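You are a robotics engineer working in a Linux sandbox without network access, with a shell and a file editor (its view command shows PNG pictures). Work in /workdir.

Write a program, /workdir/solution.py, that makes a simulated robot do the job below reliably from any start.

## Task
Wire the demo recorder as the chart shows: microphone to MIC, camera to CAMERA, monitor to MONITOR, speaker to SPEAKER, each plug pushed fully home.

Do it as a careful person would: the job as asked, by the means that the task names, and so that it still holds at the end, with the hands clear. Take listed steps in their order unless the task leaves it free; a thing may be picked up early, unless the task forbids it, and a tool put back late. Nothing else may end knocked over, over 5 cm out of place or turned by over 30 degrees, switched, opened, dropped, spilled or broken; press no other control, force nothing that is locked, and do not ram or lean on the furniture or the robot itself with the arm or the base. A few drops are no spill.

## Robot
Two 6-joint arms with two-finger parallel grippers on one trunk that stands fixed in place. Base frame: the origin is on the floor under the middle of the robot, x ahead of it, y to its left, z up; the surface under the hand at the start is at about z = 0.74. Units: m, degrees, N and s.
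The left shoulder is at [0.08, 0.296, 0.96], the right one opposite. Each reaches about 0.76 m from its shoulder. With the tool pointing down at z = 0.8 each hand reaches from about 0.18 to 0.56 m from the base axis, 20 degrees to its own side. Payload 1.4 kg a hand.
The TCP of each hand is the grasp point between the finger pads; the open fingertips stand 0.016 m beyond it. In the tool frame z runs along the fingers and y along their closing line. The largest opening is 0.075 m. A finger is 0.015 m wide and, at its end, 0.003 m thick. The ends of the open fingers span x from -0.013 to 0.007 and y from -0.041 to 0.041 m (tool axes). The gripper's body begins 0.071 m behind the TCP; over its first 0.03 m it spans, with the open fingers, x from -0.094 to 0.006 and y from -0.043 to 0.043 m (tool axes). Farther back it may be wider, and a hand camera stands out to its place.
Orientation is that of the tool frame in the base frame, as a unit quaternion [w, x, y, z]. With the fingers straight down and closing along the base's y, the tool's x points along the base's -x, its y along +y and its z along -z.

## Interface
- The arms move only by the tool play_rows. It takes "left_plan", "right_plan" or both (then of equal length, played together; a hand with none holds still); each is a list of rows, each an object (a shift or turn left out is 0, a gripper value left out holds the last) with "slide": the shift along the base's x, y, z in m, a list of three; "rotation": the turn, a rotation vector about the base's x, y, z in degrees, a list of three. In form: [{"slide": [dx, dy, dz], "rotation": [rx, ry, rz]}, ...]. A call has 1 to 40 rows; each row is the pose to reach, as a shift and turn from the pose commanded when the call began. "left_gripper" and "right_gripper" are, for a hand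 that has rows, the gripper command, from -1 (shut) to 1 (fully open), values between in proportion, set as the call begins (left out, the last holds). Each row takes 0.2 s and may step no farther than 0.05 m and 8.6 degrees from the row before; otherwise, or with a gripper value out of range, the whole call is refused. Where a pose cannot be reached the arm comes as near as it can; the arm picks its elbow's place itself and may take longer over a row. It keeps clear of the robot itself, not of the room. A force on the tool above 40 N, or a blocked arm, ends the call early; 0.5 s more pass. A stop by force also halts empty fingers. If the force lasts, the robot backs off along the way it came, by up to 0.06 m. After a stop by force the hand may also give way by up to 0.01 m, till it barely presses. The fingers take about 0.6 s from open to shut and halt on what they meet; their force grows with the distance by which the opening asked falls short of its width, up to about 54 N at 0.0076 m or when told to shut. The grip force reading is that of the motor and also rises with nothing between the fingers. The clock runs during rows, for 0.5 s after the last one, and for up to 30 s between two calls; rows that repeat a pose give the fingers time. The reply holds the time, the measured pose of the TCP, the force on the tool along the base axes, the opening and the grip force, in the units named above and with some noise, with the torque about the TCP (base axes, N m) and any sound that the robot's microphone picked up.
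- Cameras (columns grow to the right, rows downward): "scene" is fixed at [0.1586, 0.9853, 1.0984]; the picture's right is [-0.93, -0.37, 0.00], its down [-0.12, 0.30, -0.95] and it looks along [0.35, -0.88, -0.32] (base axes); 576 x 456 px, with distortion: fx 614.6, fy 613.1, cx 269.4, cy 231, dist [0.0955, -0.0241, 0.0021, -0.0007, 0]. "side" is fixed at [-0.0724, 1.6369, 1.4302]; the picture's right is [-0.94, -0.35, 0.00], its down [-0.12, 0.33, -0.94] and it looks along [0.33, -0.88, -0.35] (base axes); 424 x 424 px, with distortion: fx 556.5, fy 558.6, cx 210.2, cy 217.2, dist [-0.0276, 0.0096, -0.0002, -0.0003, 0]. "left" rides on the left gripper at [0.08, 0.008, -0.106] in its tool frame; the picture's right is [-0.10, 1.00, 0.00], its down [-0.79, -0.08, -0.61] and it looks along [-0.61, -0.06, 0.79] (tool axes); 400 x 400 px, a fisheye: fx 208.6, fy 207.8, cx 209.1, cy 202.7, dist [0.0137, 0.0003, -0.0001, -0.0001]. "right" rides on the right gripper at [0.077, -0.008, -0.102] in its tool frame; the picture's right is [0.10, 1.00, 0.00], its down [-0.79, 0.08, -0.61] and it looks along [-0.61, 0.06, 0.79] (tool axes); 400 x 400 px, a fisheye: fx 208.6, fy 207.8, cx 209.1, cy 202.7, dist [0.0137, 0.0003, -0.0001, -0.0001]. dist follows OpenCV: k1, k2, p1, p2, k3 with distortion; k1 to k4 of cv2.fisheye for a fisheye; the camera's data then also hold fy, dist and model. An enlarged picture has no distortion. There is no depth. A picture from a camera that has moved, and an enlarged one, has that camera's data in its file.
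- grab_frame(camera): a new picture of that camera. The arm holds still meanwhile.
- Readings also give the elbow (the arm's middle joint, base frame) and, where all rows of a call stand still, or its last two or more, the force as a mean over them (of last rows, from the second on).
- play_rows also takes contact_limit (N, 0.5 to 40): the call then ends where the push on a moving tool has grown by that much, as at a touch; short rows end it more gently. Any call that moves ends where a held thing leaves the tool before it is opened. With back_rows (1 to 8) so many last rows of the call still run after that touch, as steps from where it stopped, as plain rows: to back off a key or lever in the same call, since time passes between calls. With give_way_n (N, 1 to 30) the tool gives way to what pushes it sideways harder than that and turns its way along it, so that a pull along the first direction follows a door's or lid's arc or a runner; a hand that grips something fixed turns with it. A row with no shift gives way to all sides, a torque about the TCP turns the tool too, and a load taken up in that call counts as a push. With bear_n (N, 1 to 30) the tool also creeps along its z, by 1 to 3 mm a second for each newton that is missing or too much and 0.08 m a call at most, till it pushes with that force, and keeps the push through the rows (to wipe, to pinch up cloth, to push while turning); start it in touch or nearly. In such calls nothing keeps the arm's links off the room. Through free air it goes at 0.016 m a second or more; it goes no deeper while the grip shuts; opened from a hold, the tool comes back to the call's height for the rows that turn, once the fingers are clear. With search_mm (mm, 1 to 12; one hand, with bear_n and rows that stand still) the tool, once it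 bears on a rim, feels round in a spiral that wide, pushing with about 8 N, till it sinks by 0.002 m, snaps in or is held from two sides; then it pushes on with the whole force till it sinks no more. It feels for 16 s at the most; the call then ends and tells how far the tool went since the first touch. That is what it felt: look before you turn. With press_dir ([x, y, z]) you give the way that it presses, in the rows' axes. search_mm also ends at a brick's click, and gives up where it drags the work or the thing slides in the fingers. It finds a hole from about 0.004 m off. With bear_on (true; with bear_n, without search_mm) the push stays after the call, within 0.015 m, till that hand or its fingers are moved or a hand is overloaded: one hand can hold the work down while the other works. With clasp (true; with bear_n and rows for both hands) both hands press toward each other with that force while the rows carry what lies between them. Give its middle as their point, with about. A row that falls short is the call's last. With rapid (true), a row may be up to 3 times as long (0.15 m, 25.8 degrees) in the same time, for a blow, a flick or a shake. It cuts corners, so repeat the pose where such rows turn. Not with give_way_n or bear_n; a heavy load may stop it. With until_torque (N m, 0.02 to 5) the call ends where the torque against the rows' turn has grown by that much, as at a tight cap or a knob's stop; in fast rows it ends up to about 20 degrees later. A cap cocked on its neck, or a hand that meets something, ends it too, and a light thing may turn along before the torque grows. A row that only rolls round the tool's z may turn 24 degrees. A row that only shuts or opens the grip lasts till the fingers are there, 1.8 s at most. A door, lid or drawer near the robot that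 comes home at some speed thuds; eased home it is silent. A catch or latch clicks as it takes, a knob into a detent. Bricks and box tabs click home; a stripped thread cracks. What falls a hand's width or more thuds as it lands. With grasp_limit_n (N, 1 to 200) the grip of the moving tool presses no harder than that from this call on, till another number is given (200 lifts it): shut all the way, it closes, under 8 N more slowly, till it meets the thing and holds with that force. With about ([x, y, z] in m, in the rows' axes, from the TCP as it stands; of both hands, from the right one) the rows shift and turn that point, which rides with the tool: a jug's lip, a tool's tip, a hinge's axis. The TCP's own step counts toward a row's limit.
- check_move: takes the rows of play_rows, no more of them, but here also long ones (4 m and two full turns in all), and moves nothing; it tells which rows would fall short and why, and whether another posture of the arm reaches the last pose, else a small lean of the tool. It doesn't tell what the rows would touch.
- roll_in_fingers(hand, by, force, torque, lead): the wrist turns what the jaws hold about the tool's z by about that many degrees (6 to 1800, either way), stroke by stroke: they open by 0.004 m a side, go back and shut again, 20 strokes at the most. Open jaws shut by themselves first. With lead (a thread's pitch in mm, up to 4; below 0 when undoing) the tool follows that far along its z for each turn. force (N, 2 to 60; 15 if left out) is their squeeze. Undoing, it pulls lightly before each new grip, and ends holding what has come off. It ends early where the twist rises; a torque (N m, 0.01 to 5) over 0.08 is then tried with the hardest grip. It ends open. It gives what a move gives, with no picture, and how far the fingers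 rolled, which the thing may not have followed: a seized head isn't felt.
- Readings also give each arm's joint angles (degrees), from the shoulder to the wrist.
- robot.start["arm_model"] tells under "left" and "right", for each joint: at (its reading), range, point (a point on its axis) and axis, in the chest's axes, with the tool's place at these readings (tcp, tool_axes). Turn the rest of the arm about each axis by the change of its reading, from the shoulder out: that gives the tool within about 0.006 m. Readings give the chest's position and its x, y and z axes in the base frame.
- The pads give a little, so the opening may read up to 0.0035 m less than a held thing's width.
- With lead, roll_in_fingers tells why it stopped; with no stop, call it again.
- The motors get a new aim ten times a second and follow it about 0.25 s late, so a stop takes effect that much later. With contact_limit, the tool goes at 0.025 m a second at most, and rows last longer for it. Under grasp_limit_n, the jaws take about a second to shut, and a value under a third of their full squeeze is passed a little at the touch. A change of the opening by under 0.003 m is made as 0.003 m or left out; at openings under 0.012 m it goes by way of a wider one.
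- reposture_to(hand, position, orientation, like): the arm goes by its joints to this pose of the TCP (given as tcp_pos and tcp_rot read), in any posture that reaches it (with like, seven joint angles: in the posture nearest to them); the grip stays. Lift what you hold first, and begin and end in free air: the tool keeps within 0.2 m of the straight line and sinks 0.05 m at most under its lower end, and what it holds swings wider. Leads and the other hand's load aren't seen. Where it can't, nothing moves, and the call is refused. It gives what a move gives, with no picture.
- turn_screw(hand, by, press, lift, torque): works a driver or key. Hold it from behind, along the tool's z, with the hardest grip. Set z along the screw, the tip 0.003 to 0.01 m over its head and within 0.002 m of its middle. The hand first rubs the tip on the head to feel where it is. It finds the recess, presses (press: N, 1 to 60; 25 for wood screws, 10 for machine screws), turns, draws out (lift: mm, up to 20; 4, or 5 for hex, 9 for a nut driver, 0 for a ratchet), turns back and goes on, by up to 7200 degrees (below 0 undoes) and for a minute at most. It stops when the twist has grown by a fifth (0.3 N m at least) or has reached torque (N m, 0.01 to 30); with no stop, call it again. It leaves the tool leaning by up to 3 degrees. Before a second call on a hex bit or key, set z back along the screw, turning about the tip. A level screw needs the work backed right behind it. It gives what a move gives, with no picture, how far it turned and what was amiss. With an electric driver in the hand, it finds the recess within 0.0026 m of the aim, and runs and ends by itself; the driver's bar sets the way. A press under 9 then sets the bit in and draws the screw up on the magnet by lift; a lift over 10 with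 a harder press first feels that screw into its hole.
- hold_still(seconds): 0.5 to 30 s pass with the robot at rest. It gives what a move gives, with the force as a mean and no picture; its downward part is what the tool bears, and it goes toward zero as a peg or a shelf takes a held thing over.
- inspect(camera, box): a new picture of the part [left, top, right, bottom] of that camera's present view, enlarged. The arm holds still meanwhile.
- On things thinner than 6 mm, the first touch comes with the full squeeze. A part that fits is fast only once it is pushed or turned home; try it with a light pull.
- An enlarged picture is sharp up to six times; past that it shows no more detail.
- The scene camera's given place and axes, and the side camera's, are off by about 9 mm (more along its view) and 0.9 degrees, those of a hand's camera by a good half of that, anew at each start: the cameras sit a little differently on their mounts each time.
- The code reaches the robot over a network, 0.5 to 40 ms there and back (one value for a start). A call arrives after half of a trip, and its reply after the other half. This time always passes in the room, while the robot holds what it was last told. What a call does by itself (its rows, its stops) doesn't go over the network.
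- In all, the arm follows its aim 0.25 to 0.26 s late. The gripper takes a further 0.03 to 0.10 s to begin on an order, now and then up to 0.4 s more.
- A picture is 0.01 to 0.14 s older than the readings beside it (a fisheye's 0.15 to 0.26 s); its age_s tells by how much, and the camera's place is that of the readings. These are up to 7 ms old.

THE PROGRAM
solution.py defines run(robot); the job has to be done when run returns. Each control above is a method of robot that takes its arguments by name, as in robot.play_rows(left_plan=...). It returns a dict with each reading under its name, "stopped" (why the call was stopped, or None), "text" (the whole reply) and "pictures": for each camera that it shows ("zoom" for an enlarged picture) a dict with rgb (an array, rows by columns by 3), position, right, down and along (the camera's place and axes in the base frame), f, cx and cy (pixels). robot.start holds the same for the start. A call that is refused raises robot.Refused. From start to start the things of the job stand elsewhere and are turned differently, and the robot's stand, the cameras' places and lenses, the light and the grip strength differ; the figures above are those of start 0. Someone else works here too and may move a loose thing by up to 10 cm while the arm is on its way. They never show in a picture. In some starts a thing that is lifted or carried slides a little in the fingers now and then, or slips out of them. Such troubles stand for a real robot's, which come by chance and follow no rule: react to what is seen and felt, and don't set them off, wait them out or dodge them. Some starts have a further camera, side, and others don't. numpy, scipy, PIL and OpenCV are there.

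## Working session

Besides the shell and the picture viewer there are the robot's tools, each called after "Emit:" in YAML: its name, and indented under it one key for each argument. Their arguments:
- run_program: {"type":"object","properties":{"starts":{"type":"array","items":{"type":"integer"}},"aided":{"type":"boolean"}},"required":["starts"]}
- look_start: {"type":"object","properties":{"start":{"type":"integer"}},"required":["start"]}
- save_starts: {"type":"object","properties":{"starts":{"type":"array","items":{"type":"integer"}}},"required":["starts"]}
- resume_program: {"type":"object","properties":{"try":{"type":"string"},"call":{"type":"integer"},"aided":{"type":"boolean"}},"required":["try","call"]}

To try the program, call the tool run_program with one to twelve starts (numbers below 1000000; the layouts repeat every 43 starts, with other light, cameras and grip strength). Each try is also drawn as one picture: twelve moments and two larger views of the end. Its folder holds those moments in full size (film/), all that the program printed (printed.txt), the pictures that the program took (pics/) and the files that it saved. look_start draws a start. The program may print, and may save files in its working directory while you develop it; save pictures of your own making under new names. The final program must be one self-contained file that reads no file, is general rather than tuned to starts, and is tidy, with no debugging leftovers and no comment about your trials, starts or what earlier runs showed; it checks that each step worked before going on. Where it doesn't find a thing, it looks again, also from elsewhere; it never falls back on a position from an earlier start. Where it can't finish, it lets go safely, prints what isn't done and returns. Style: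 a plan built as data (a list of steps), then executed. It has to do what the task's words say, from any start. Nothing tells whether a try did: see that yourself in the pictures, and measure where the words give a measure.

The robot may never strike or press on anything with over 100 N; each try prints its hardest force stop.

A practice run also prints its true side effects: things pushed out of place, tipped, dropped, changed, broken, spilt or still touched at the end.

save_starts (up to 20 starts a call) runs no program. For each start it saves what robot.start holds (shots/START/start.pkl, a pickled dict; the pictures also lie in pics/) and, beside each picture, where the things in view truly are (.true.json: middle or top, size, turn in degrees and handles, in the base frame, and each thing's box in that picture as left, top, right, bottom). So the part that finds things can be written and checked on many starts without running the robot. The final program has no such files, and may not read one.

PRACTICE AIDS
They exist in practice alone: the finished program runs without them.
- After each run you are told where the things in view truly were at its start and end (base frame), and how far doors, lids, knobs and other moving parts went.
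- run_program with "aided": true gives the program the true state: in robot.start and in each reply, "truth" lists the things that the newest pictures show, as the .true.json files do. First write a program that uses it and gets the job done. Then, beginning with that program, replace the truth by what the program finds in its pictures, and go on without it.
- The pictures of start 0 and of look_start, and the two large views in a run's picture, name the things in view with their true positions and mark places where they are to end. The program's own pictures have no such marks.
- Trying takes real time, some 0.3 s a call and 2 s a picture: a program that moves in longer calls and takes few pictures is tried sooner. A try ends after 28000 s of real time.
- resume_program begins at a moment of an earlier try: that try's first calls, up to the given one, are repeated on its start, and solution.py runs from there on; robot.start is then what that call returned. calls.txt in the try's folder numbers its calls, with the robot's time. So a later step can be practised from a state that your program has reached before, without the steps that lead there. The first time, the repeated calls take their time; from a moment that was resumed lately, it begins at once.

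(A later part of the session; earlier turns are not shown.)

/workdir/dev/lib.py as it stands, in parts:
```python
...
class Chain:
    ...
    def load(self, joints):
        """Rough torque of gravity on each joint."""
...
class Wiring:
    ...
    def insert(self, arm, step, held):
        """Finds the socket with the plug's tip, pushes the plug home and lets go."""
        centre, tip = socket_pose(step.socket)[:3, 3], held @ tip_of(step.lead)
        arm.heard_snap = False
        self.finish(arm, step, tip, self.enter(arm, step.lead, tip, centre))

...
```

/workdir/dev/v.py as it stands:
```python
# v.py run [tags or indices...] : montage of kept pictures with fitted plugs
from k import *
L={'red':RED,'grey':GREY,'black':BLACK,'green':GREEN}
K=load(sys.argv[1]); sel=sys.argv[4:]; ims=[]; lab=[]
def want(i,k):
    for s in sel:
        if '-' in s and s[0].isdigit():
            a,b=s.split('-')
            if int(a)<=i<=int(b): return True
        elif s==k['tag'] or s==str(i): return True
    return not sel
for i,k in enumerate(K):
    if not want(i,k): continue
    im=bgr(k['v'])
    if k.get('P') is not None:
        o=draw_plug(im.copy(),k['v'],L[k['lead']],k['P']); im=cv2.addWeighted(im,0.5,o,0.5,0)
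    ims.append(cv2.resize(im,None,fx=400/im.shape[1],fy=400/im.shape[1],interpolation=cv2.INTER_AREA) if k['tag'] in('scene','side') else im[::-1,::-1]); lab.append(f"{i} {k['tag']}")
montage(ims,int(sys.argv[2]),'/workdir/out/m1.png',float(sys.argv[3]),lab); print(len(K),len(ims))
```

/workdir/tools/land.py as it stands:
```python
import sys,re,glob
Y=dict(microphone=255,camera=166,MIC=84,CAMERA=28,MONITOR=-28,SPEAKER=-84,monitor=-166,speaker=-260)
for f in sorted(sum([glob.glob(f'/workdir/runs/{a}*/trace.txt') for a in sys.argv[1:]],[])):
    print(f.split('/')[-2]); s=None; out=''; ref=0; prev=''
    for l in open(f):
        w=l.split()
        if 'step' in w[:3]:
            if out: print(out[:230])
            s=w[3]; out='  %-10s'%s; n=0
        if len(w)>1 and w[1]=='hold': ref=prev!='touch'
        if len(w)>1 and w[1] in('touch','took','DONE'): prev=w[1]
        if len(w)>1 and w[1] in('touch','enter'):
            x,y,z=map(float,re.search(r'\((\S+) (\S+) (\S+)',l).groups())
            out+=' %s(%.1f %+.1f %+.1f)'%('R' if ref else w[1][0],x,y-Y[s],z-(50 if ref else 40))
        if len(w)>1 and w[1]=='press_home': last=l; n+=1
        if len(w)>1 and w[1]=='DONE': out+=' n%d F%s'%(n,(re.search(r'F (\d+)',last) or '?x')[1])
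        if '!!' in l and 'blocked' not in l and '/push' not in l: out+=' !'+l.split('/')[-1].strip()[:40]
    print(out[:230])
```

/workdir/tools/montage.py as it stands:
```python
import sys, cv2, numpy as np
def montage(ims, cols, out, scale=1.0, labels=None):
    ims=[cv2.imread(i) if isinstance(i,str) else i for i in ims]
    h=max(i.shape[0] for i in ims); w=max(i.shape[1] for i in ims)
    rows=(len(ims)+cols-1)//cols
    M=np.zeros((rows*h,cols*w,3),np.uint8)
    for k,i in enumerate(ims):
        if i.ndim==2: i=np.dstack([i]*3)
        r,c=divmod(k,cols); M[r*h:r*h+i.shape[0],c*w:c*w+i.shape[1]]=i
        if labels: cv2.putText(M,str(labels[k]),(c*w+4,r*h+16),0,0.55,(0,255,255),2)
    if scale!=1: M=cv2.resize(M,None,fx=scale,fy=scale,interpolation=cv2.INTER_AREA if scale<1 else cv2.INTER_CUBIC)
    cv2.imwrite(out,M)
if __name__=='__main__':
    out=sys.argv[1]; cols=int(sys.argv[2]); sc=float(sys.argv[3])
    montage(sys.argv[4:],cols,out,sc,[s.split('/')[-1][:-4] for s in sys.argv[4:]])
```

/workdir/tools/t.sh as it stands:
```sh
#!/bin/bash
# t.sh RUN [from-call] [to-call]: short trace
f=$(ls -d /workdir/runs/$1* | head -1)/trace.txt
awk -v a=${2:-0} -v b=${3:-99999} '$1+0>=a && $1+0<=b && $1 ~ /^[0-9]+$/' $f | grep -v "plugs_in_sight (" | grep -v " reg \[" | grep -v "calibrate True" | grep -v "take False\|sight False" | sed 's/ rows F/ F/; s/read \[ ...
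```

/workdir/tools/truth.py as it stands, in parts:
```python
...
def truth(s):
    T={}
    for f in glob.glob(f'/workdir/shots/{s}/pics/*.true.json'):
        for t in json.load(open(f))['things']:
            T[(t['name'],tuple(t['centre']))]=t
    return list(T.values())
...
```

```bash
cd /workdir; tail -qn1 runs/025*/trace.txt | tr '\n' ' '; echo; python3 tools/land.py 025 | cut -c1-200 | grep -v "^  [a-zA-Z]* *R([^)]*) t([^)]*) n"
```

```text
 489 real 1493 s cpu 44 s  465 real 1427 s cpu 38 s  529 real 1604 s cpu 46 s  502 real 1554 s cpu 39 s  475 real 1355 s cpu 45 s  479 real 1452 s cpu 39 s  596 real 1848 s cpu 87 s  469 real 1474 s cpu 38 s  572 real 1634 s cpu 49 s  653 real 1860 s cpu 116 s 
025_start11
  microphone R(2.1 +0.5 -0.1) t(-0.8 -0.5 -1.9) e(9.0 -0.1 +4.0) n10 F20
  CAMERA     !take something lies under the fingers R(1.8 +2.1 -0.4) t(2.3 +0.1 +0.4) n4 F11
  MONITOR    R(3.5 +0.0 +0.9) t(0.8 +1.4 +0.3) e(1.3 +1.1 +0.3) n7 F20
025_start12
  CAMERA     R(1.9 +0.3 +0.0) t(0.2 +0.5 -1.2) e(0.1 +0.9 -2.2) t(0.0 -1.1 +1.1) e(1.3 +0.1 +1.3) n6 F20
025_start13
  microphone R(2.3 +0.9 +0.0) t(-0.2 +0.0 -1.7) e(-0.7 -0.3 -1.2) t(-0.3 -0.4 -0.1) e(-0.4 +0.5 -1.2) t(1.7 -0.2 +2.5) !finish the plug did not snap home n21 F18
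  CAMERA     R(3.0 +2.0 +0.7) t(1.0 -0.6 -0.1) e(1.9 -0.2 +0.8) n5 F15
025_start2
  MIC        R(-0.2 +0.7 +0.0) t(0.9 +2.1 -1.0) e(10.1 -0.1 +1.5) n7 F15
  MONITOR    R(3.8 -2.7 +1.4) t(0.4 -3.4 -3.2) t(0.4 +4.1 +2.4) t(0.8 -1.1 +1.1) e(1.8 +0.1 +0.8) n6 F20
  monitor    R(3.2 +0.4 +1.8) t(-0.0 -1.5 -0.1) e(0.2 -2.2 -0.9) t(1.6 +0.4 -0.3) n7 F20
025_start4
  monitor    R(3.8 -0.6 +1.1) t(0.2 -1.6 -1.1) e(0.2 -2.1 -1.3) t(0.7 -2.0 +1.0) e(0.3 -2.4 -0.6) t(1.5 +1.0 +0.1) n4 F15
  SPEAKER    !turn_round the green plug is out of reac !turn_round the green plug is out of reac !turn_round the green plug is out of reac !turn_round the green plug is out of reac !turn_round the gre
  speaker    !turn_round the green plug is out of reac !turn_round the green plug is out of reac !turn_round the green plug is out of reac !turn_round the green plug is out of reac !turn_round the gre
025_start5
  CAMERA     R(1.9 -0.5 +1.3) t(0.2 +1.8 -0.4) e(0.4 +2.9 -1.2) t(2.3 -0.4 +0.0) n5 F11
025_start6
  microphone R(1.8 -0.7 +0.0) t(0.7 +0.1 +1.1) e(8.8 +0.3 +3.7) n8 F20
  MONITOR    !take the plug is no longer there R(3.3 +1.0 +1.3) t(2.1 -0.1 +0.5) n4 F11
  monitor    R(5.0 +0.1 +3.1) t(0.6 +0.9 +7.6) t(1.9 +1.0 +0.5) n4 F15
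  SPEAKER    R(-0.0 -1.4 -1.0) t(0.7 -0.4 -1.9) e(0.3 -1.6 -2.0) t(4.1 +0.2 +1.5) n7 F20
  speaker    !find_plug no loose green plug was found !find_plug no loose green plug was found !find_plug no loose green plug was found !find_plug no loose green plug was found !find_plug no loose gre
025_start7
025_start8
  microphone R(-0.5 -0.8 +1.1) t(0.6 -0.2 +0.7) e(1.1 +0.2 +0.0) t(1.2 +2.2 +0.1) !finish the plug did not snap home R(0.5 -0.7 -1.4) t(1.1 -1.2 +0.4) e(9.6 -0.3 +3.5) n19 F18
  monitor    R(0.7 -1.5 -0.6) t(0.5 -2.5 -0.6) t(0.7 +2.4 -0.7) e(1.6 +0.4 -0.5) n5 F15
025_start9
  CAMERA     R(2.1 -0.2 +2.7) t(0.3 +3.3 -0.7) t(0.2 -2.3 +0.3) e(0.5 +0.1 -2.8) t(0.7 -0.8 +1.2) e(1.4 -0.3 +1.0) n8 F25
  camera     R(0.1 -1.2 +0.0) t(2.1 -0.4 -0.3) !feel the panel is out of sight n9 F18
  SPEAKER    !find_plug no loose green plug was found !find_plug no loose green plug was found !find_plug no loose green plug was found !find_plug no loose green plug was found !find_plug no loose gre
  speaker    !find_plug no loose green plug was found !find_plug no loose green plug was found !find_plug no loose green plug was found !find_plug no loose green plug was found !find_plug no loose gre
```

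```bash
cd /workdir && for s in 6 9; do echo "--- $s"; a=$(grep "== step SPEAKER" runs/025_start$s/trace.txt | awk '{print $1}'); W=140 tools/t.sh 025_start$s/ $a | grep -v "press_home (\|see_hold (\|seen_in_socket (\|^ *[0-9]* spot#[0-9]* \[\]" | head -52; done
```

```text
--- 6
--- 9awk: fatal: cannot open file `/workdir/runs/025_start6/calls.txt/trace.txt' for reading: Not a directory
awk: fatal: cannot open file `/workdir/runs/025_start9/calls.txt/trace.txt' for reading: Not a directory
```

```bash
cd /workdir && sed -i 's#^f=.*#f=$(ls -d /workdir/runs/$1 /workdir/runs/$1* 2>/dev/null | sort | head -1)/trace.txt#' tools/t.sh && cat > tools/s.sh <<'EOF'
#!/bin/bash
# s.sh RUN SOCKET [lines]: condensed trace from a step on
a=$(grep "== step $2" /workdir/runs/$1/trace.txt | head -1 | awk '{print $1}')
W=${W:-140} /workdir/tools/t.sh $1 $a | sed -n "/== step $2/,\$p" | grep -v "press_home (\|see_hold (\|seen_in_socket (\|^ *[0-9]* spot#[0-9]* \[\]" | head -${3:-40}
EOF
chmod +x tools/s.sh; tools/s.sh 025_start6 SPEAKER 34; echo; tools/s.sh 025_start9 SPEAKER 26
```

```text
 418 == step SPEAKER
 420 spot#188 [('0.87', '-25 -302 -20'), ('0.61', '-46 -295 160')]
 421 plug (-24.4 -302.5 6.0 | -20.3 0.8 0.1)
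 424 fit#191 take (-24.9 -302.3 6.0 | -20.9 0.2 0.1) q 0.94 rel (-0.5 0.0 0.0 | -0.6 -0.6 -0.0)
 427 took at (-30.0 -300.4 6.7 | -20.3 -5.0 -0.0) w 10.9
 430 hold (7.5 0.1 -1.1 | -0.5 1.9 -0.0)
 437 touch (-0.0 -85.4 49.0 | 0.3 0.5 -0.4) F 4 f [-10. -2. 1.] w 10.9 from [-4. -0.9 -0.6]
 438 hold (7.8 0.2 -1.3 | -0.8 0.9 0.1)
 445 touch (0.7 -84.4 38.1 | 0.3 0.4 -0.4) F 4 f [-9. -2. 2.] w 10.9 from [-4.1 0.7 -0.9]
 447 enter (0.3 -85.6 38.0 | 0.1 0.1 -0.3) F 4 f [-4. 2. 2.] w 10.9
 455 touch (4.1 -83.8 41.5 | -0.0 0.1 0.1) F 4 f [-7. -3. 0.] w 10.9 from [-4.8 0. -1.1]
 468 [play_rows] heard: snap
 472 DONE SPEAKER
 475 in socket (-15.2 -84.0 40.3 | 0.5 -1.4 0.1)
 475 == step speaker
 491 !! connect/attempt/find_plug no loose green plug was found
 491 recover w 75.0
 511 !! connect/attempt/find_plug no loose green plug was found
 511 recover w 75.0
 531 !! connect/attempt/find_plug no loose green plug was found
 531 recover w 75.0
 551 !! connect/attempt/find_plug no loose green plug was found
 551 recover w 75.0
 571 !! connect/attempt/find_plug no loose green plug was found
 571 recover w 75.0
 591 !! connect/attempt/find_plug no loose green plug was found
 591 recover w 75.0
 596 real 1848 s cpu 87 s

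 412 == step SPEAKER
 428 !! connect/attempt/find_plug no loose green plug was found
 428 recover w 75.0
 448 !! connect/attempt/find_plug no loose green plug was found
 448 recover w 75.0
 468 !! connect/attempt/find_plug no loose green plug was found
 468 recover w 75.0
 488 !! connect/attempt/find_plug no loose green plug was found
 488 recover w 75.0
 508 !! connect/attempt/find_plug no loose green plug was found
 508 recover w 75.0
 528 !! connect/attempt/find_plug no loose green plug was found
 528 recover w 75.0
 532 == step speaker
 548 !! connect/attempt/find_plug no loose green plug was found
 548 recover w 75.0
 568 !! connect/attempt/find_plug no loose green plug was found
 568 recover w 75.0
 588 !! connect/attempt/find_plug no loose green plug was found
 588 recover w 75.0
 608 !! connect/attempt/find_plug no loose green plug was found
 608 recover w 75.0
 628 !! connect/attempt/find_plug no loose green plug was found
 628 recover w 75.0
 648 !! connect/attempt/find_plug no loose green plug was found
 648 recover w 75.0
```

```bash
cd /workdir && tools/s.sh 025_start9 MONITOR 22; grep -n thud runs/025_start*/trace.txt; tools/s.sh 025_start6 MONITOR 24; cat > tools/film.py <<'EOF'
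# film.py RUN idx... : selected film moments, large
import sys,glob,cv2; sys.path.insert(0,'/workdir/tools')
from montage import montage
f=sorted(glob.glob(f'/workdir/runs/{sys.argv[1]}/film/*.png')); print([x.split('/')[-1] for x in f])
sel=[f[int(i)] for i in sys.argv[2:]]
montage([cv2.imread(x) for x in sel],3,'/workdir/out/m1.png',0.75,[x.split('/')[-1] for x in sel])
EOF
python3 tools/film.py 025_start9 0 1 2
```

```text
 293 == step MONITOR
 296 reg#83 find_devices True [-4.5 -7.4 21.6 -0.1 -3.5 1.6]
 302 tips True [-7.6 -0.6 0.5 -0. -0.3 -0.6]
 312 calibrated right row (449.0 -75.2 728.6 | -2.0 2.1 -1.6)
 314 spot#91 [('0.80', '-29 -348 180'), ('0.46', '24 -609 110'), ('0.45', '-7 -349 0')]
 316 plug (-27.1 -347.6 5.4 | 179.4 -1.3 0.8)
 319 fit#96 take (-27.3 -346.1 5.4 | 179.6 -0.7 0.0) q 0.82 rel (0.2 -1.5 -0.0 | 0.2 0.6 -0.7)
 322 took at (-27.1 -347.6 4.4 | -0.6 24.0 0.0) w 20.6
 326 [play_rows] heard: thud, thud
 326 laid (-134.0 -202.8 65.0 | -107.9 24.1 0.3)
 328 spot#97 [('0.90', '-132 -202 90'), ('0.86', '-18 -388 -40'), ('0.55', '-36 -375 140'), ('0.52', '-211 -41 90')]
 330 plug (-130.6 -203.4 5.7 | 87.0 -0.3 -3.8)
 333 fit#102 take (-133.0 -203.4 5.4 | 87.1 -1.2 -2.7) q 0.93 rel (-0.1 2.4 -0.1 | 0.1 -0.9 1.2)
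 336 took at (-130.9 -209.4 6.4 | 87.0 0.0 0.0) w 19.9
 338 hold (7.6 0.3 -1.6 | -0.3 -2.3 -0.4)
 345 touch (2.8 -28.4 51.1 | 0.0 -0.1 0.1) F 4 f [-9. -2. 1.] w 19.9 from [-1.8 -0.5 0.1]
 346 hold (4.9 0.0 -0.4 | -0.1 -2.2 -0.5)
 353 touch (2.3 -28.1 39.8 | 0.1 -0.1 -0.3) F 4 f [-8. -2. 3.] w 19.9 from [-1.4 -0.5 0.1]
 362 [play_rows] heard: snap
 366 DONE MONITOR
 369 in socket (-15.6 -27.3 39.9 | -0.1 0.1 1.4)
 369 == step monitor
runs/025_start9/trace.txt:195: 326    [play_rows] heard: thud, thud
 243 == step MONITOR
 246 reg#84 find_devices True [ 9. -17. -1.5 -4.6 2.7 2.5]
 252 tips True [-3.4 0.8 5. 0.1 -0.1 -0.2]
 262 calibrated right row (454.4 6.0 768.6 | -2.0 -2.1 3.8)
 264 spot#92 [('0.77', '18 -356 160'), ('0.54', '38 -366 -30'), ('0.43', '25 -608 110')]
 266 plug (19.9 -354.4 5.6 | 161.7 -2.3 0.9)
 269 fit#97 take (20.5 -354.3 5.7 | 162.6 -1.2 0.0) q 0.88 rel (-0.5 -0.3 0.1 | 0.9 1.0 -0.8)
 272 took at (19.9 -354.4 4.4 | -18.3 24.0 -0.0) w 20.4
 276 laid (-136.5 -198.2 64.5 | -94.5 23.8 -0.1)
 278 spot#98 [('0.88', '-107 -209 140'), ('0.64', '9 -432 90'), ('0.53', '-211 -43 90'), ('0.44', '-211 -105 -90')]
 282 plug (-106.5 -209.2 6.3 | 137.9 1.7 -4.0)
 285 fit#107 take (-108.1 -208.6 6.0 | 149.0 3.4 -3.9) q 0.33 rel (1.6 0.6 -0.2 | 11.2 1.0 -0.2)
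 285 !! connect/attempt/take the plug is no longer there
 285 recover w 37.0
 291 spot#109 [('0.86', '15 -438 80'), ('0.72', '-84 -184 120'), ('0.63', '-211 -234 90'), ('0.60', '-211 -291 -90')]
 293 plug (-84.1 -184.2 5.4 | 122.2 0.7 -0.2)
 296 fit#114 take (-85.2 -183.8 5.4 | 122.4 -0.4 -0.6) q 0.94 rel (0.9 0.7 -0.0 | 0.2 -1.1 -0.4)
 299 took at (-80.9 -189.3 6.4 | 108.2 0.0 0.0) w 20.4
 301 hold (8.0 0.1 -1.8 | 0.0 -2.1 -0.5)
 308 touch (3.3 -27.0 51.3 | -0.0 0.0 0.3) F 4 f [-9. -3. 1.] w 20.2 from [-3.4 -0.6 -0.6]
 309 hold (4.8 -0.1 -0.4 | 0.1 -2.0 -0.5)
 316 touch (2.1 -28.1 40.5 | 0.2 0.2 0.0) F 4 f [-9. -4. 0.] w 19.9 from [-4. 0.3 -0.4]
 323 [play_rows] heard: snap
 327 DONE MONITOR
['00_0s.png', '01_37s.png', '02_76s.png', '03_113s.png', '04_162s.png', '05_228s.png', '06_372s.png', '07_518s.png', '08_679s.png', '09_798s.png', '10_936s.png', '11_1067s.png']
```

```bash
cd /workdir && python3 dev/v.py 025_start9 3 1.0 89 91 96 97 && cp out/m1.png out/a.png && python3 dev/v.py 025_start6 3 1.0 92 98 108 109 188 && python3 -c "
import cv2,numpy as np
a=cv2.imread('out/a.png');b=cv2.imread('out/m1.png');print(a.shape,b.shape);cv2.imwrite('out/m1.png',np.vstack([a,b]))"
```

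```text
241 4
267 5
(800, 1200, 3) (800, 1200, 3)
```

View /workdir/out/m1.png

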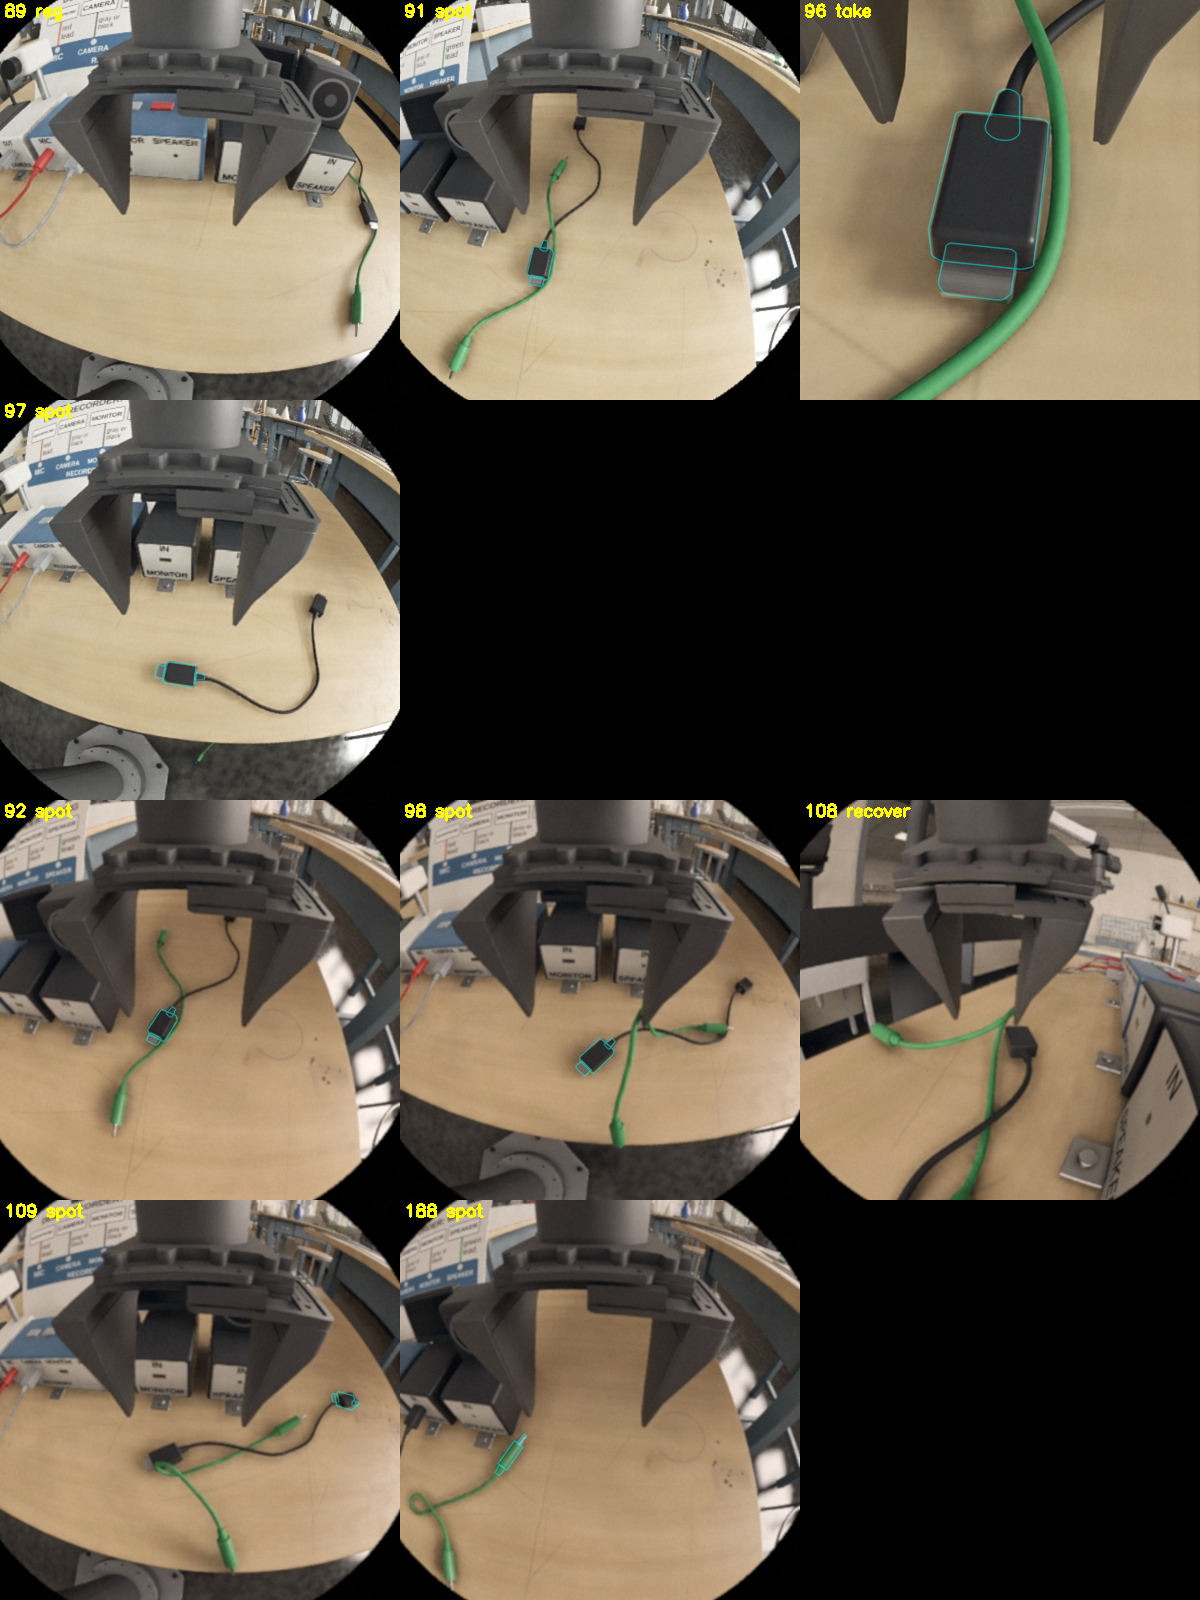

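```bash
cd /workdir; cat tools/truth.py | head -30; python3 - <<'EOF'
import json,glob
f=sorted(glob.glob('/workdir/shots/9/pics/*scene*.true.json')+glob.glob('/workdir/shots/9/*scene*.true.json'))[0]
d=json.load(open(f)); print(json.dumps(d)[:1500])
EOF
ls out | head -50
```

```text
import json,glob
def truth(s):
    T={}
    for f in glob.glob(f'/workdir/shots/{s}/pics/*.true.json'):
        for t in json.load(open(f))['things']:
            T[(t['name'],tuple(t['centre']))]=t
    return list(T.values())
if __name__=='__main__':
  import pickle
  for s in range(40):
    T=truth(s)
    d=pickle.load(open(f'shots/{s}/start.pkl','rb'))
    o=[]
    for n in ['red microphone plug','grey video plug','black video plug','green speaker plug','wiring chart']:
        o.append(n[:3]+' '+' '.join('(%.2f %.2f %.3f %4d)'%(*t['centre'],t['yaw']) for t in sorted(T,key=lambda t:t['centre'][0]) if t['name']==n))
    print(s,' '.join(o), set(t['name'] for t in T if 'plug' not in t['name'] and 'lead' not in t['name'] and 'chart' not in t['name']) or '')
{"time_s": 0.0, "things": [{"name": "red microphone lead", "centre": [0.589, 0.347, 0.744], "corners": [[0.701, 0.335, 0.747], [0.701, 0.335, 0.747], [0.482, 0.309, 0.747], [0.482, 0.309, 0.747]], "top_z": 0.747, "box": [240, 117, 313, 134]}, {"name": "red microphone plug", "centre": [0.449, 0.305, 0.747], "size": [0.015, 0.015, 0.072], "yaw": 97.0, "tilt": 90, "foot_top_z": [0.74, 0.755], "box": [214, 132, 240, 139]}, {"name": "red microphone plug", "centre": [0.734, 0.339, 0.747], "size": [0.015, 0.015, 0.072], "yaw": -83.0, "tilt": 90, "foot_top_z": [0.74, 0.755]}, {"name": "grey video lead", "centre": [0.502, 0.409, 0.743], "corners": [[0.615, 0.396, 0.746], [0.615, 0.396, 0.746], [0.396, 0.371, 0.746], [0.396, 0.371, 0.746]], "top_z":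 0.746, "box": [207, 108, 279, 125]}, {"name": "grey video plug", "centre": [0.373, 0.368, 0.746], "size": [0.021, 0.012, 0.051], "yaw": 97.0, "tilt": 90, "foot_top_z": [0.74, 0.752], "box": [189, 121, 207, 130]}, {"name": "grey video plug", "centre": [0.638, 0.399, 0.746], "size": [0.021, 0.012, 0.051], "yaw": -83.0, "tilt": 90, "foot_top_z": [0.74, 0.752], "box": [279, 106, 296, 115]}, {"name": "black video lead", "centre": [0.554, -0.441, 0.743], "corners": [[0.665, -0.418, 0.746], [0.665, -0.418, 0.746], [0.445, -0.414, 0.746], [0.445, -0.414, 0.746]], "top_z": 0.746, "box": [268, 361, 385, 400]}, {"name": "black video plug", "centre": [0.421, -0.413, 0.746], "size": [0.021, 0.012, 0.051], "yaw": 89.0, "tilt": 90, "foot_top_z": [0.74, 0.
a.png
err1.pkl
face.png
fric.pkl
m1.png
m2.png
map2.pkl
map4.pkl
map6.pkl
rows.pkl
```

```bash
cd /workdir && cat > dev/lay.py <<'EOF'
import sys; sys.path[:0]=['/workdir/tools','/workdir/dev']
from truth import truth
import numpy as np, cv2, pickle
N=dict(red='red microphone',grey='grey video',black='black video',green='green speaker')
def leads(s):
    T=truth(s); out={}
    for c,n in N.items():
        P=sorted({tuple(t['centre']):t for t in T if t['name']==n+' plug'}.values(),key=lambda t:np.hypot(*t['centre'][:2]))
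        L=[t for t in T if t['name']==n+' lead']
        if not L or not P: continue
        cs=np.array(L[0]['corners'])[[0,2],:2]; cs=cs[np.argsort(np.linalg.norm(cs,axis=1))]; m=np.array(L[0]['centre'])
        u=(cs[1]-cs[0])/np.linalg.norm(cs[1]-cs[0]); nrm=np.array([-u[1],u[0]]); A=1.75*(m[:2]-cs.mean(0))@nrm
        t=np.linspace(0,1,60)[:,None]
        cab=cs[0]+t*(cs[1]-cs[0])+A*np.sin(np.pi*t)**2*nrm
        out[c]=dict(cable=cab,near=cs[0]-u*np.linspace(0.008,0.042,8)[:,None],far=cs[1]+u*np.linspace(0.008,0.042,8)[:,None],z=m[2],u=u,top=L[0]['top_z'])
    return out
def dist(a,b): return np.linalg.norm(a[:,None]-b[None],axis=2).min()
W=dict(red=7.4,grey=10.5,black=10.5,green=6)
if __name__=='__main__':
    col=dict(red=(0,0,255),grey=(150,150,150),black=(0,0,0),green=(0,160,0)); ims=[]
    for s in range(43):
        D=leads(s); line='%2d'%s; im=np.full((150,300,3),255,np.uint8)
        px=lambda p:np.int32(np.c_[150-p[:,1]*220,150-(p[:,0]-0.15)*220])
        for c,d in D.items():
            cv2.polylines(im,[px(d['cable'])],False,col[c],1,cv2.LINE_AA)
            for e in('near','far'): cv2.polylines(im,[px(d[e])],False,col[c],3,cv2.LINE_AA)
        cv2.putText(im,str(s),(140,20),0,0.6,(255,0,0),2); cv2.rectangle(im,(0,0),(299,149),(200,200,200)); ims.append(im)
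        for a,b in(('red','grey'),('black','green')):
            if a not in D or b not in D: line+=' ?'; continue
            A,B=D[a],D[b]; allB=np.vstack([B['cable'],B['near'],B['far']]); allA=np.vstack([A['cable'],A['near'],A['far']])
            line+=' | %s gap %3.0f other %3.0f cross %d z %.3f %.3f'%(a[:3],dist(A['near'],allB)*1e3-W[a]-2,dist(B['near'],allA)*1e3-W[b]-2,dist(allA,allB)<0.004,A['z'],B['z'])
        if ' 1 z' in line or min(int(x.split()[0]) for x in line.split('gap')[1:])<20: print(line)
    ims+=[ims[0]*0+255]*(45-len(ims))
    cv2.imwrite('/workdir/out/m1.png',np.vstack([np.hstack(ims[k:k+5]) for k in range(0,45,5)]))
EOF
python3 dev/lay.py
```

```text
 1 | red gap 135 other 140 cross 0 z 0.744 0.743 | bla gap 139 other 116 cross 1 z 0.743 0.743
 3 | red gap  94 other   5 cross 1 z 0.744 0.744 | bla gap  66 other  83 cross 0 z 0.743 0.743
 4 | red gap  56 other  54 cross 0 z 0.744 0.743 | bla gap  18 other  89 cross 0 z 0.743 0.744
 5 | red gap  53 other  67 cross 0 z 0.744 0.743 | bla gap  11 other  79 cross 1 z 0.744 0.743
 6 | red gap  72 other  51 cross 0 z 0.744 0.743 | bla gap  -9 other  65 cross 1 z 0.743 0.743
 9 | red gap  67 other  72 cross 0 z 0.744 0.743 | bla gap -10 other 100 cross 1 z 0.743 0.745
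13 | red gap  42 other  34 cross 0 z 0.744 0.743 | bla gap   7 other  62 cross 1 z 0.745 0.743
15 | red gap  71 other  68 cross 0 z 0.744 0.743 | bla gap  80 other  27 cross 1 z 0.744 0.743
18 | red gap  57 other  45 cross 0 z 0.744 0.743 | bla gap  -3 other 113 cross 1 z 0.744 0.743
19 | red gap  77 other  74 cross 0 z 0.744 0.743 | bla gap  39 other  74 cross 1 z 0.743 0.745
21 | red gap  90 other  88 cross 0 z 0.744 0.743 | bla gap  30 other  63 cross 1 z 0.749 0.743
22 | red gap  50 other  63 cross 1 z 0.745 0.743 | bla gap   4 other  84 cross 1 z 0.749 0.743
23 | red gap  48 other  82 cross 1 z 0.744 0.744 | bla gap 124 other 128 cross 0 z 0.743 0.743
25 | red gap  35 other  46 cross 1 z 0.745 0.744 | bla gap -11 other  45 cross 1 z 0.743 0.748
27 | red gap  41 other -11 cross 1 z 0.746 0.743 | bla gap 127 other 140 cross 0 z 0.743 0.743
30 | red gap  74 other  18 cross 1 z 0.744 0.745 | bla gap  30 other  67 cross 0 z 0.743 0.743
34 | red gap  63 other -10 cross 1 z 0.749 0.743 | bla gap  53 other  79 cross 0 z 0.748 0.743
37 | red gap  -9 other 101 cross 1 z 0.744 0.750 | bla gap  65 other  75 cross 0 z 0.743 0.743
40 | red gap  94 other  19 cross 1 z 0.744 0.750 | bla gap 113 other 115 cross 0 z 0.743 0.743
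41 | red gap 121 other 120 cross 0 z 0.744 0.743 | bla gap  -9 other 117 cross 1 z 0.743 0.743
```

View /workdir/out/m1.png

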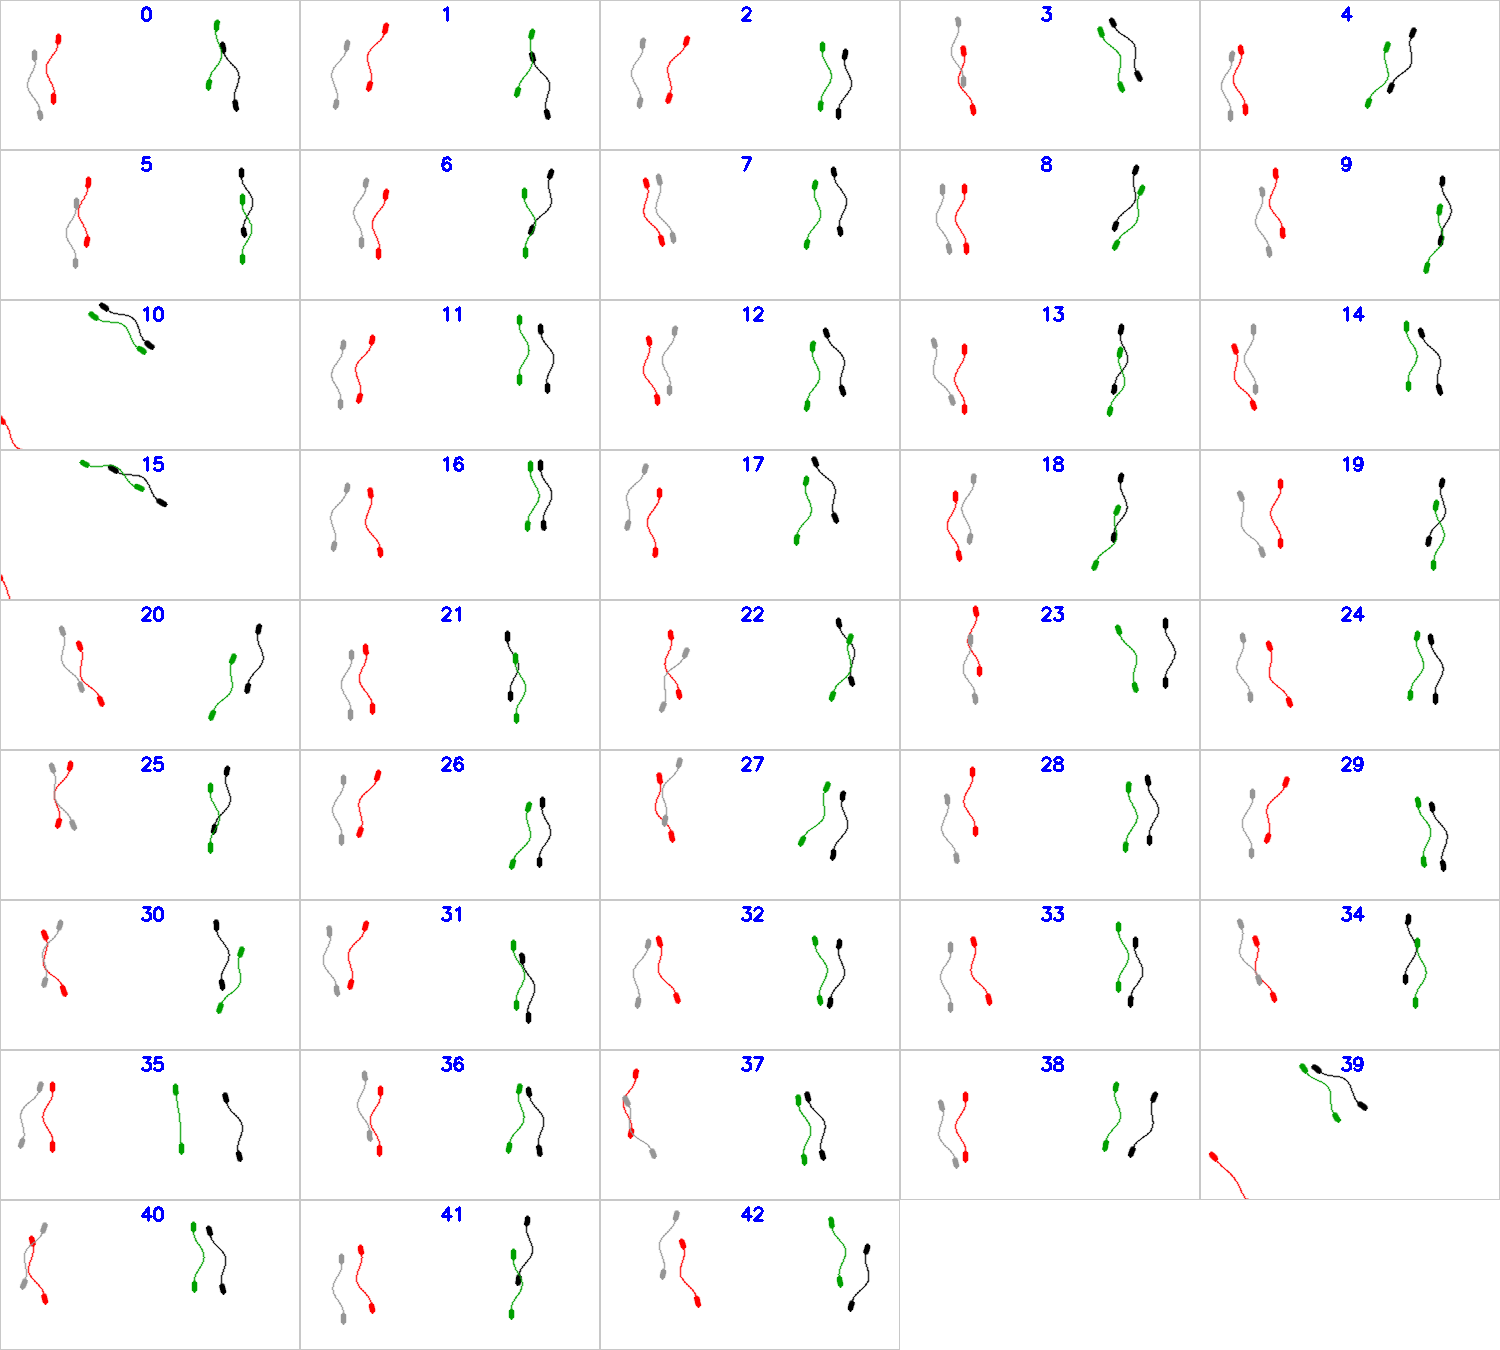

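```bash
cd /workdir
cat runs/025_start4/calls.txt | head -3; ls runs/025_start4 | head -30; cat > dev/moved.py <<'EOF'
from lay import *
import glob,re
ROW={0:(.45,.085),1:(.45,.035),2:(.45,.035),3:(.45,.035),4:(.45,.135),5:(.45,-.065),6:(.45,-.015),7:(.45,.035),8:(.5,.035),9:(.45,-.065),11:(.5,.035),12:(.45,.035),13:(.45,.035)}
for f in sorted(glob.glob('/workdir/runs/02[45]*/trace.txt')):
    s=int(f.split('start')[1].split('/')[0]); D=leads(s); o=f.split('/')[3]
    t=open(f).read()
    for c,k in(('grey','CAMERA'),('green','SPEAKER')):
        m=re.search(r' plug \((\S+) (\S+) \S+ \| (\S+)',t[t.index('== step '+k):].split('== step')[1])
        p=(D[c]['near'][2]-ROW[s])*1e3; h=np.degrees(np.arctan2(*-D[c]['u'][::-1]))
        o+=' | %s (%.0f %.0f %.0f) -> %s'%(c,*p,h,m and '(%.0f %.0f %.0f)'%tuple(map(float,m.groups())))
    for k in('microphone','camera','monitor','speaker'):
        m=re.search(r' plug \((\S+) (\S+) \S+ \| (\S+)',t[t.index('== step '+k):].split('== step')[1])
        o+=' %s'%(m and '[%.0f %.0f %.0f]'%tuple(map(float,m.groups())))
    print(o)
EOF
cd dev; python3 moved.py
```

```text
1 3.5 s play_rows
2 3.5 s grab_frame
3 6.1 s play_rows
calls.txt
film
film.png
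keep.pkl
log.pkl
pics
printed.txt
snap_CAMERA.pkl
snap_MIC.pkl
snap_MONITOR.pkl
snap_SPEAKER.pkl
snap_cal_left.pkl
snap_cal_right.pkl
snap_camera.pkl
snap_microphone.pkl
snap_monitor.pkl
snap_speaker.pkl
solution.py
trace.txt
024_start0 | grey (-133 415 -175) -> (-139 416 -175) | green (5 -354 172) -> (4 -350 172) [-127 244 89] [-152 192 101] [-135 -186 -93] [-134 -235 -88]
024_start1 | grey (-83 481 170) -> (-89 483 170) | green (-28 -344 166) -> (-29 -333 164) [-101 236 75] [-142 196 96] [-136 -192 -93] [-138 -238 -89]
024_start2 | grey (-78 465 177) -> (-85 467 177) | green (-94 -358 178) -> (-105 -252 172) [-102 239 77] [-87 45 2] [-117 -179 -85] [-129 -240 -87]
024_start3 | grey (19 358 -175) -> (-30 306 -173) | green (-9 -356 -160) -> (-14 -348 -168) [-81 235 64] [-156 188 102] [-150 -185 -99] [-120 -238 -82]
025_start11 | grey (-135 463 177) -> (128 455 178) | green (-22 -350 -180) -> (-28 -350 180) [-117 244 84] [-142 193 97] [-143 -187 -97] [-128 -242 -88]
025_start12 | grey (-20 330 175) -> (-26 330 175) | green (-91 -295 175) -> (-101 -248 174) [-135 246 92] [-143 188 96] [-111 -182 -81] [-127 -233 -84]
025_start13 | grey (-66 413 -163) -> (-72 411 -163) | green (-116 -309 171) -> (-132 -303 169) [-124 243 87] [-147 194 99] [-131 -182 -90] [-125 -237 -85]
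025_start2 | grey (-78 465 177) -> (-84 467 177) | green (-94 -358 178) -> (-105 -250 171) [-106 235 77] [-145 196 100] [-114 -183 -83] [-130 -238 -87]
025_start4 | grey (-137 407 179) -> (-139 407 179) | green (-81 -220 162) -> (-28 -210 125) [-133 243 90] [-144 197 98] [-152 -185 -101] [-29 -211 124]
025_start5 | grey (-124 402 180) -> (-130 402 180) | green (-106 -354 -180) -> (-119 -267 178) [-123 240 85] [-146 188 97] [-126 -188 -89] [-132 -241 -89]
025_start6 | grey (-31 416 176) -> (-37 418 176) | green (-78 -328 -179) -> (-24 -302 -20) [-111 242 80] [-151 191 100] [-95 -253 -99] None
025_start7 | grey (-8 317 -167) -> (-13 316 -167) | green (-39 -295 172) -> (-43 -294 172) [-136 246 92] [-163 188 106] [-140 -187 -94] [-124 -238 -84]
025_start8 | grey (-109 425 -174) -> (-115 426 -174) | green (-93 -339 155) -> (-98 -336 155) [-124 243 86] [-138 196 96] [-135 -184 -91] [-133 -247 -92]
025_start9 | grey (-72 434 -173) -> (-77 434 -174) | green (-145 -285 167) -> None [-134 237 89] [-151 190 101] [-140 -182 -94] None
```

```bash
cd /workdir && a=$(grep "== step microphone" runs/025_start13/trace.txt | awk '{print $1}'); W=125 tools/t.sh 025_start13 $((a+10)) $((a+105)) | grep -v "see_hold (\|seen_in_socket (" | head -42; echo; a=$(grep "== step microphone" runs/025_start8/trace.txt | awk '{print $1}'); W=125 tools/t.sh 025_start8 $((a+20)) $((a+85)) | grep -v "see_hold (\|seen_in_socket (" | head -30
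```

```text
 98 took at (-123.9 237.4 6.4 | 87.1 0.0 0.0) w 13.8
 100 hold (7.8 0.1 0.1 | 0.5 -5.8 0.1)
 107 touch (2.3 255.9 50.0 | -0.0 -0.1 0.3) F 4 f [-10. 1. 2.] w 13.8 from [-1.8 0.4 -0.3]
 108 hold (5.6 0.3 1.1 | 0.4 -5.3 0.0)
 115 touch (-0.2 255.0 38.3 | 0.3 0.4 -0.1) F 4 f [-8. 0. 1.] w 13.8 from [-3.5 0.4 -0.1]
 117 enter (-0.7 254.7 38.8 | 0.3 0.3 0.4) F 4 f [-9. -1. 1.] w 13.8
 125 touch (-0.3 254.6 39.9 | -0.1 0.8 -0.0) F 4 f [-9. 0. 1.] w 13.8 from [-4.5 0.1 -1. ]
 127 enter (-0.4 255.5 38.8 | 0.2 0.3 -0.0) F 4 f [-7. -2. 0.] w 13.8
 135 touch (1.7 254.8 42.5 | -0.3 0.1 -0.1) F 4 f [-9. 0. 2.] w 13.8 from [-2.7 0.1 -1.3]
 137 press_home (1.9 254.7 42.2 | -0.1 0.2 -0.1) F 4 f [-12. 1. 6.] w 13.8
 139 press_home (2.0 255.0 42.5 | 0.1 0.2 0.3) F 7 f [-13. 2. 4.] w 13.8
 141 press_home (7.8 255.5 45.5 | 0.3 -0.7 0.1) F 11 f [-17. -1. 2.] w 13.8
 143 press_home (7.9 255.9 44.1 | 0.3 0.5 0.0) F 11 f [-22. -0. 7.] w 13.8
 145 press_home (8.3 255.7 43.9 | 0.1 0.6 -0.4) F 15 f [-22. 0. 6.] w 13.8
 147 press_home (8.8 255.9 43.5 | -0.1 0.5 0.6) F 18 f [-19. 0. 6.] w 13.8
 148 [play_rows] stopped in row 7 (left hand): the arm was blocked; 
 148 !! connect/attempt/insert/finish/press_home/push  stopped in row 7 (left hand): the arm was blocked; 
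 149 press_home (9.1 255.4 43.9 | -0.1 0.6 0.6) 
 150 [play_rows] stopped in row 9 (left hand): the arm was blocked; 
 150 !! connect/attempt/insert/finish/press_home/push  stopped in row 9 (left hand): the arm was blocked; 
 151 press_home (9.3 255.6 43.8 | 0.0 0.7 0.4) 
 152 [play_rows] stopped in row 9 (left hand): the arm was blocked; 
 152 !! connect/attempt/insert/finish/press_home/push  stopped in row 9 (left hand): the arm was blocked; 
 153 press_home (10.3 255.6 43.6 | 0.0 0.8 0.3) 
 154 [play_rows] stopped in row 9 (left hand): the arm was blocked; 
 154 !! connect/attempt/insert/finish/press_home/push  stopped in row 9 (left hand): the arm was blocked; 
 155 press_home (10.1 255.8 43.5 | 0.1 0.8 0.2) 
 156 [play_rows] stopped in row 9 (left hand): the arm was blocked; 
 156 !! connect/attempt/insert/finish/press_home/push  stopped in row 9 (left hand): the arm was blocked; 
 157 press_home (10.0 255.8 42.8 | 0.1 1.1 0.1) 
 158 [play_rows] stopped in row 9 (left hand): the arm was blocked; 
 158 !! connect/attempt/insert/finish/press_home/push  stopped in row 9 (left hand): the arm was blocked; 
 159 press_home (10.6 255.6 42.9 | 0.1 1.1 0.0) 
 162 !! connect/attempt/insert/finish the plug did not snap home
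 162 recover w 30.8
 169 in socket (-39.3 253.4 40.1 | 2.5 -1.7 -0.1)
 176 push_again (7.6 254.9 38.7 | 0.7 -0.5 0.3) 
 178 press_home (9.8 254.9 39.0 | 0.2 0.0 0.2) F 4 f [-9. 0. -1.] w 13.3
 180 press_home (10.0 255.0 38.6 | -0.1 0.2 0.1) F 4 f [-9. -1. 2.] w 13.3
 182 press_home (10.3 255.2 38.7 | -0.2 0.2 0.0) F 7 f [-11. -0. 1.] w 13.3
 184 press_home (16.2 254.7 39.2 | 0.0 -0.4 -0.2) F 11 f [-11. 2. -3.] w 13.3
 186 press_home (18.1 255.0 38.8 | 0.1 0.2 -0.0) F 11 f [-19. 0. 3.] w 13.3

 106 touch (0.6 254.8 40.7 | 0.1 0.4 -0.1) F 4 f [-9. -2. 0.] w 13.7 from [-2.8 -1. 0.8]
 108 enter (1.1 255.2 40.0 | 0.5 -0.1 -0.4) F 4 f [-9. -2. 2.] w 13.7
 116 touch (1.2 257.2 40.1 | 0.6 0.3 0.3) F 4 f [-10. 1. 1.] w 13.7 from [-3.3 1.2 -1.1]
 118 press_home (1.5 257.2 40.2 | 0.5 0.4 0.4) F 4 f [-10. 1. 2.] w 13.7
 120 press_home (1.0 257.4 40.1 | 0.4 0.5 0.4) F 7 f [-12. 1. 1.] w 13.7
 122 press_home (1.2 257.0 40.1 | 0.2 0.5 0.4) F 11 f [-18. 1. 2.] w 13.7
 124 press_home (1.5 257.2 39.6 | 0.2 0.6 0.5) F 15 f [-21. 1. 3.] w 13.7
 126 press_home (1.1 256.8 39.7 | 0.2 0.5 0.6) F 18 f [-23. 0. 2.] w 13.7
 127 [play_rows] stopped in row 11 (left hand): the arm was blocked; 
 127 !! connect/attempt/insert/finish/press_home/push  stopped in row 11 (left hand): the arm was blocked; 
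 128 press_home (1.5 256.9 39.5 | 0.2 0.8 0.6) 
 129 [play_rows] stopped in row 9 (left hand): the arm was blocked; 
 129 !! connect/attempt/insert/finish/press_home/push  stopped in row 9 (left hand): the arm was blocked; 
 130 press_home (1.4 257.0 39.5 | 0.1 1.4 0.6) 
 131 [play_rows] stopped in row 9 (left hand): the arm was blocked; 
 131 !! connect/attempt/insert/finish/press_home/push  stopped in row 9 (left hand): the arm was blocked; 
 132 press_home (1.4 257.1 40.3 | 0.6 1.9 0.3) 
 133 [play_rows] stopped in row 8 (left hand): the arm was blocked; 
 133 !! connect/attempt/insert/finish/press_home/push  stopped in row 8 (left hand): the arm was blocked; 
 134 press_home (1.4 257.5 40.3 | 0.6 1.9 0.5) 
 135 [play_rows] stopped in row 9 (left hand): the arm was blocked; 
 135 !! connect/attempt/insert/finish/press_home/push  stopped in row 9 (left hand): the arm was blocked; 
 136 press_home (1.7 257.3 40.2 | 0.3 1.7 0.4) 
 137 [play_rows] stopped in row 9 (left hand): the arm was blocked; 
 137 !! connect/attempt/insert/finish/press_home/push  stopped in row 9 (left hand): the arm was blocked; 
 138 press_home (1.8 257.2 40.7 | 0.2 1.5 0.4) 
 141 !! connect/attempt/insert/finish the plug did not snap home
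 141 recover w 31.0
 148 in socket None
 150 spot#39 [('0.90', '-52 260 20'), ('0.58', '-72 250 -150')]
```

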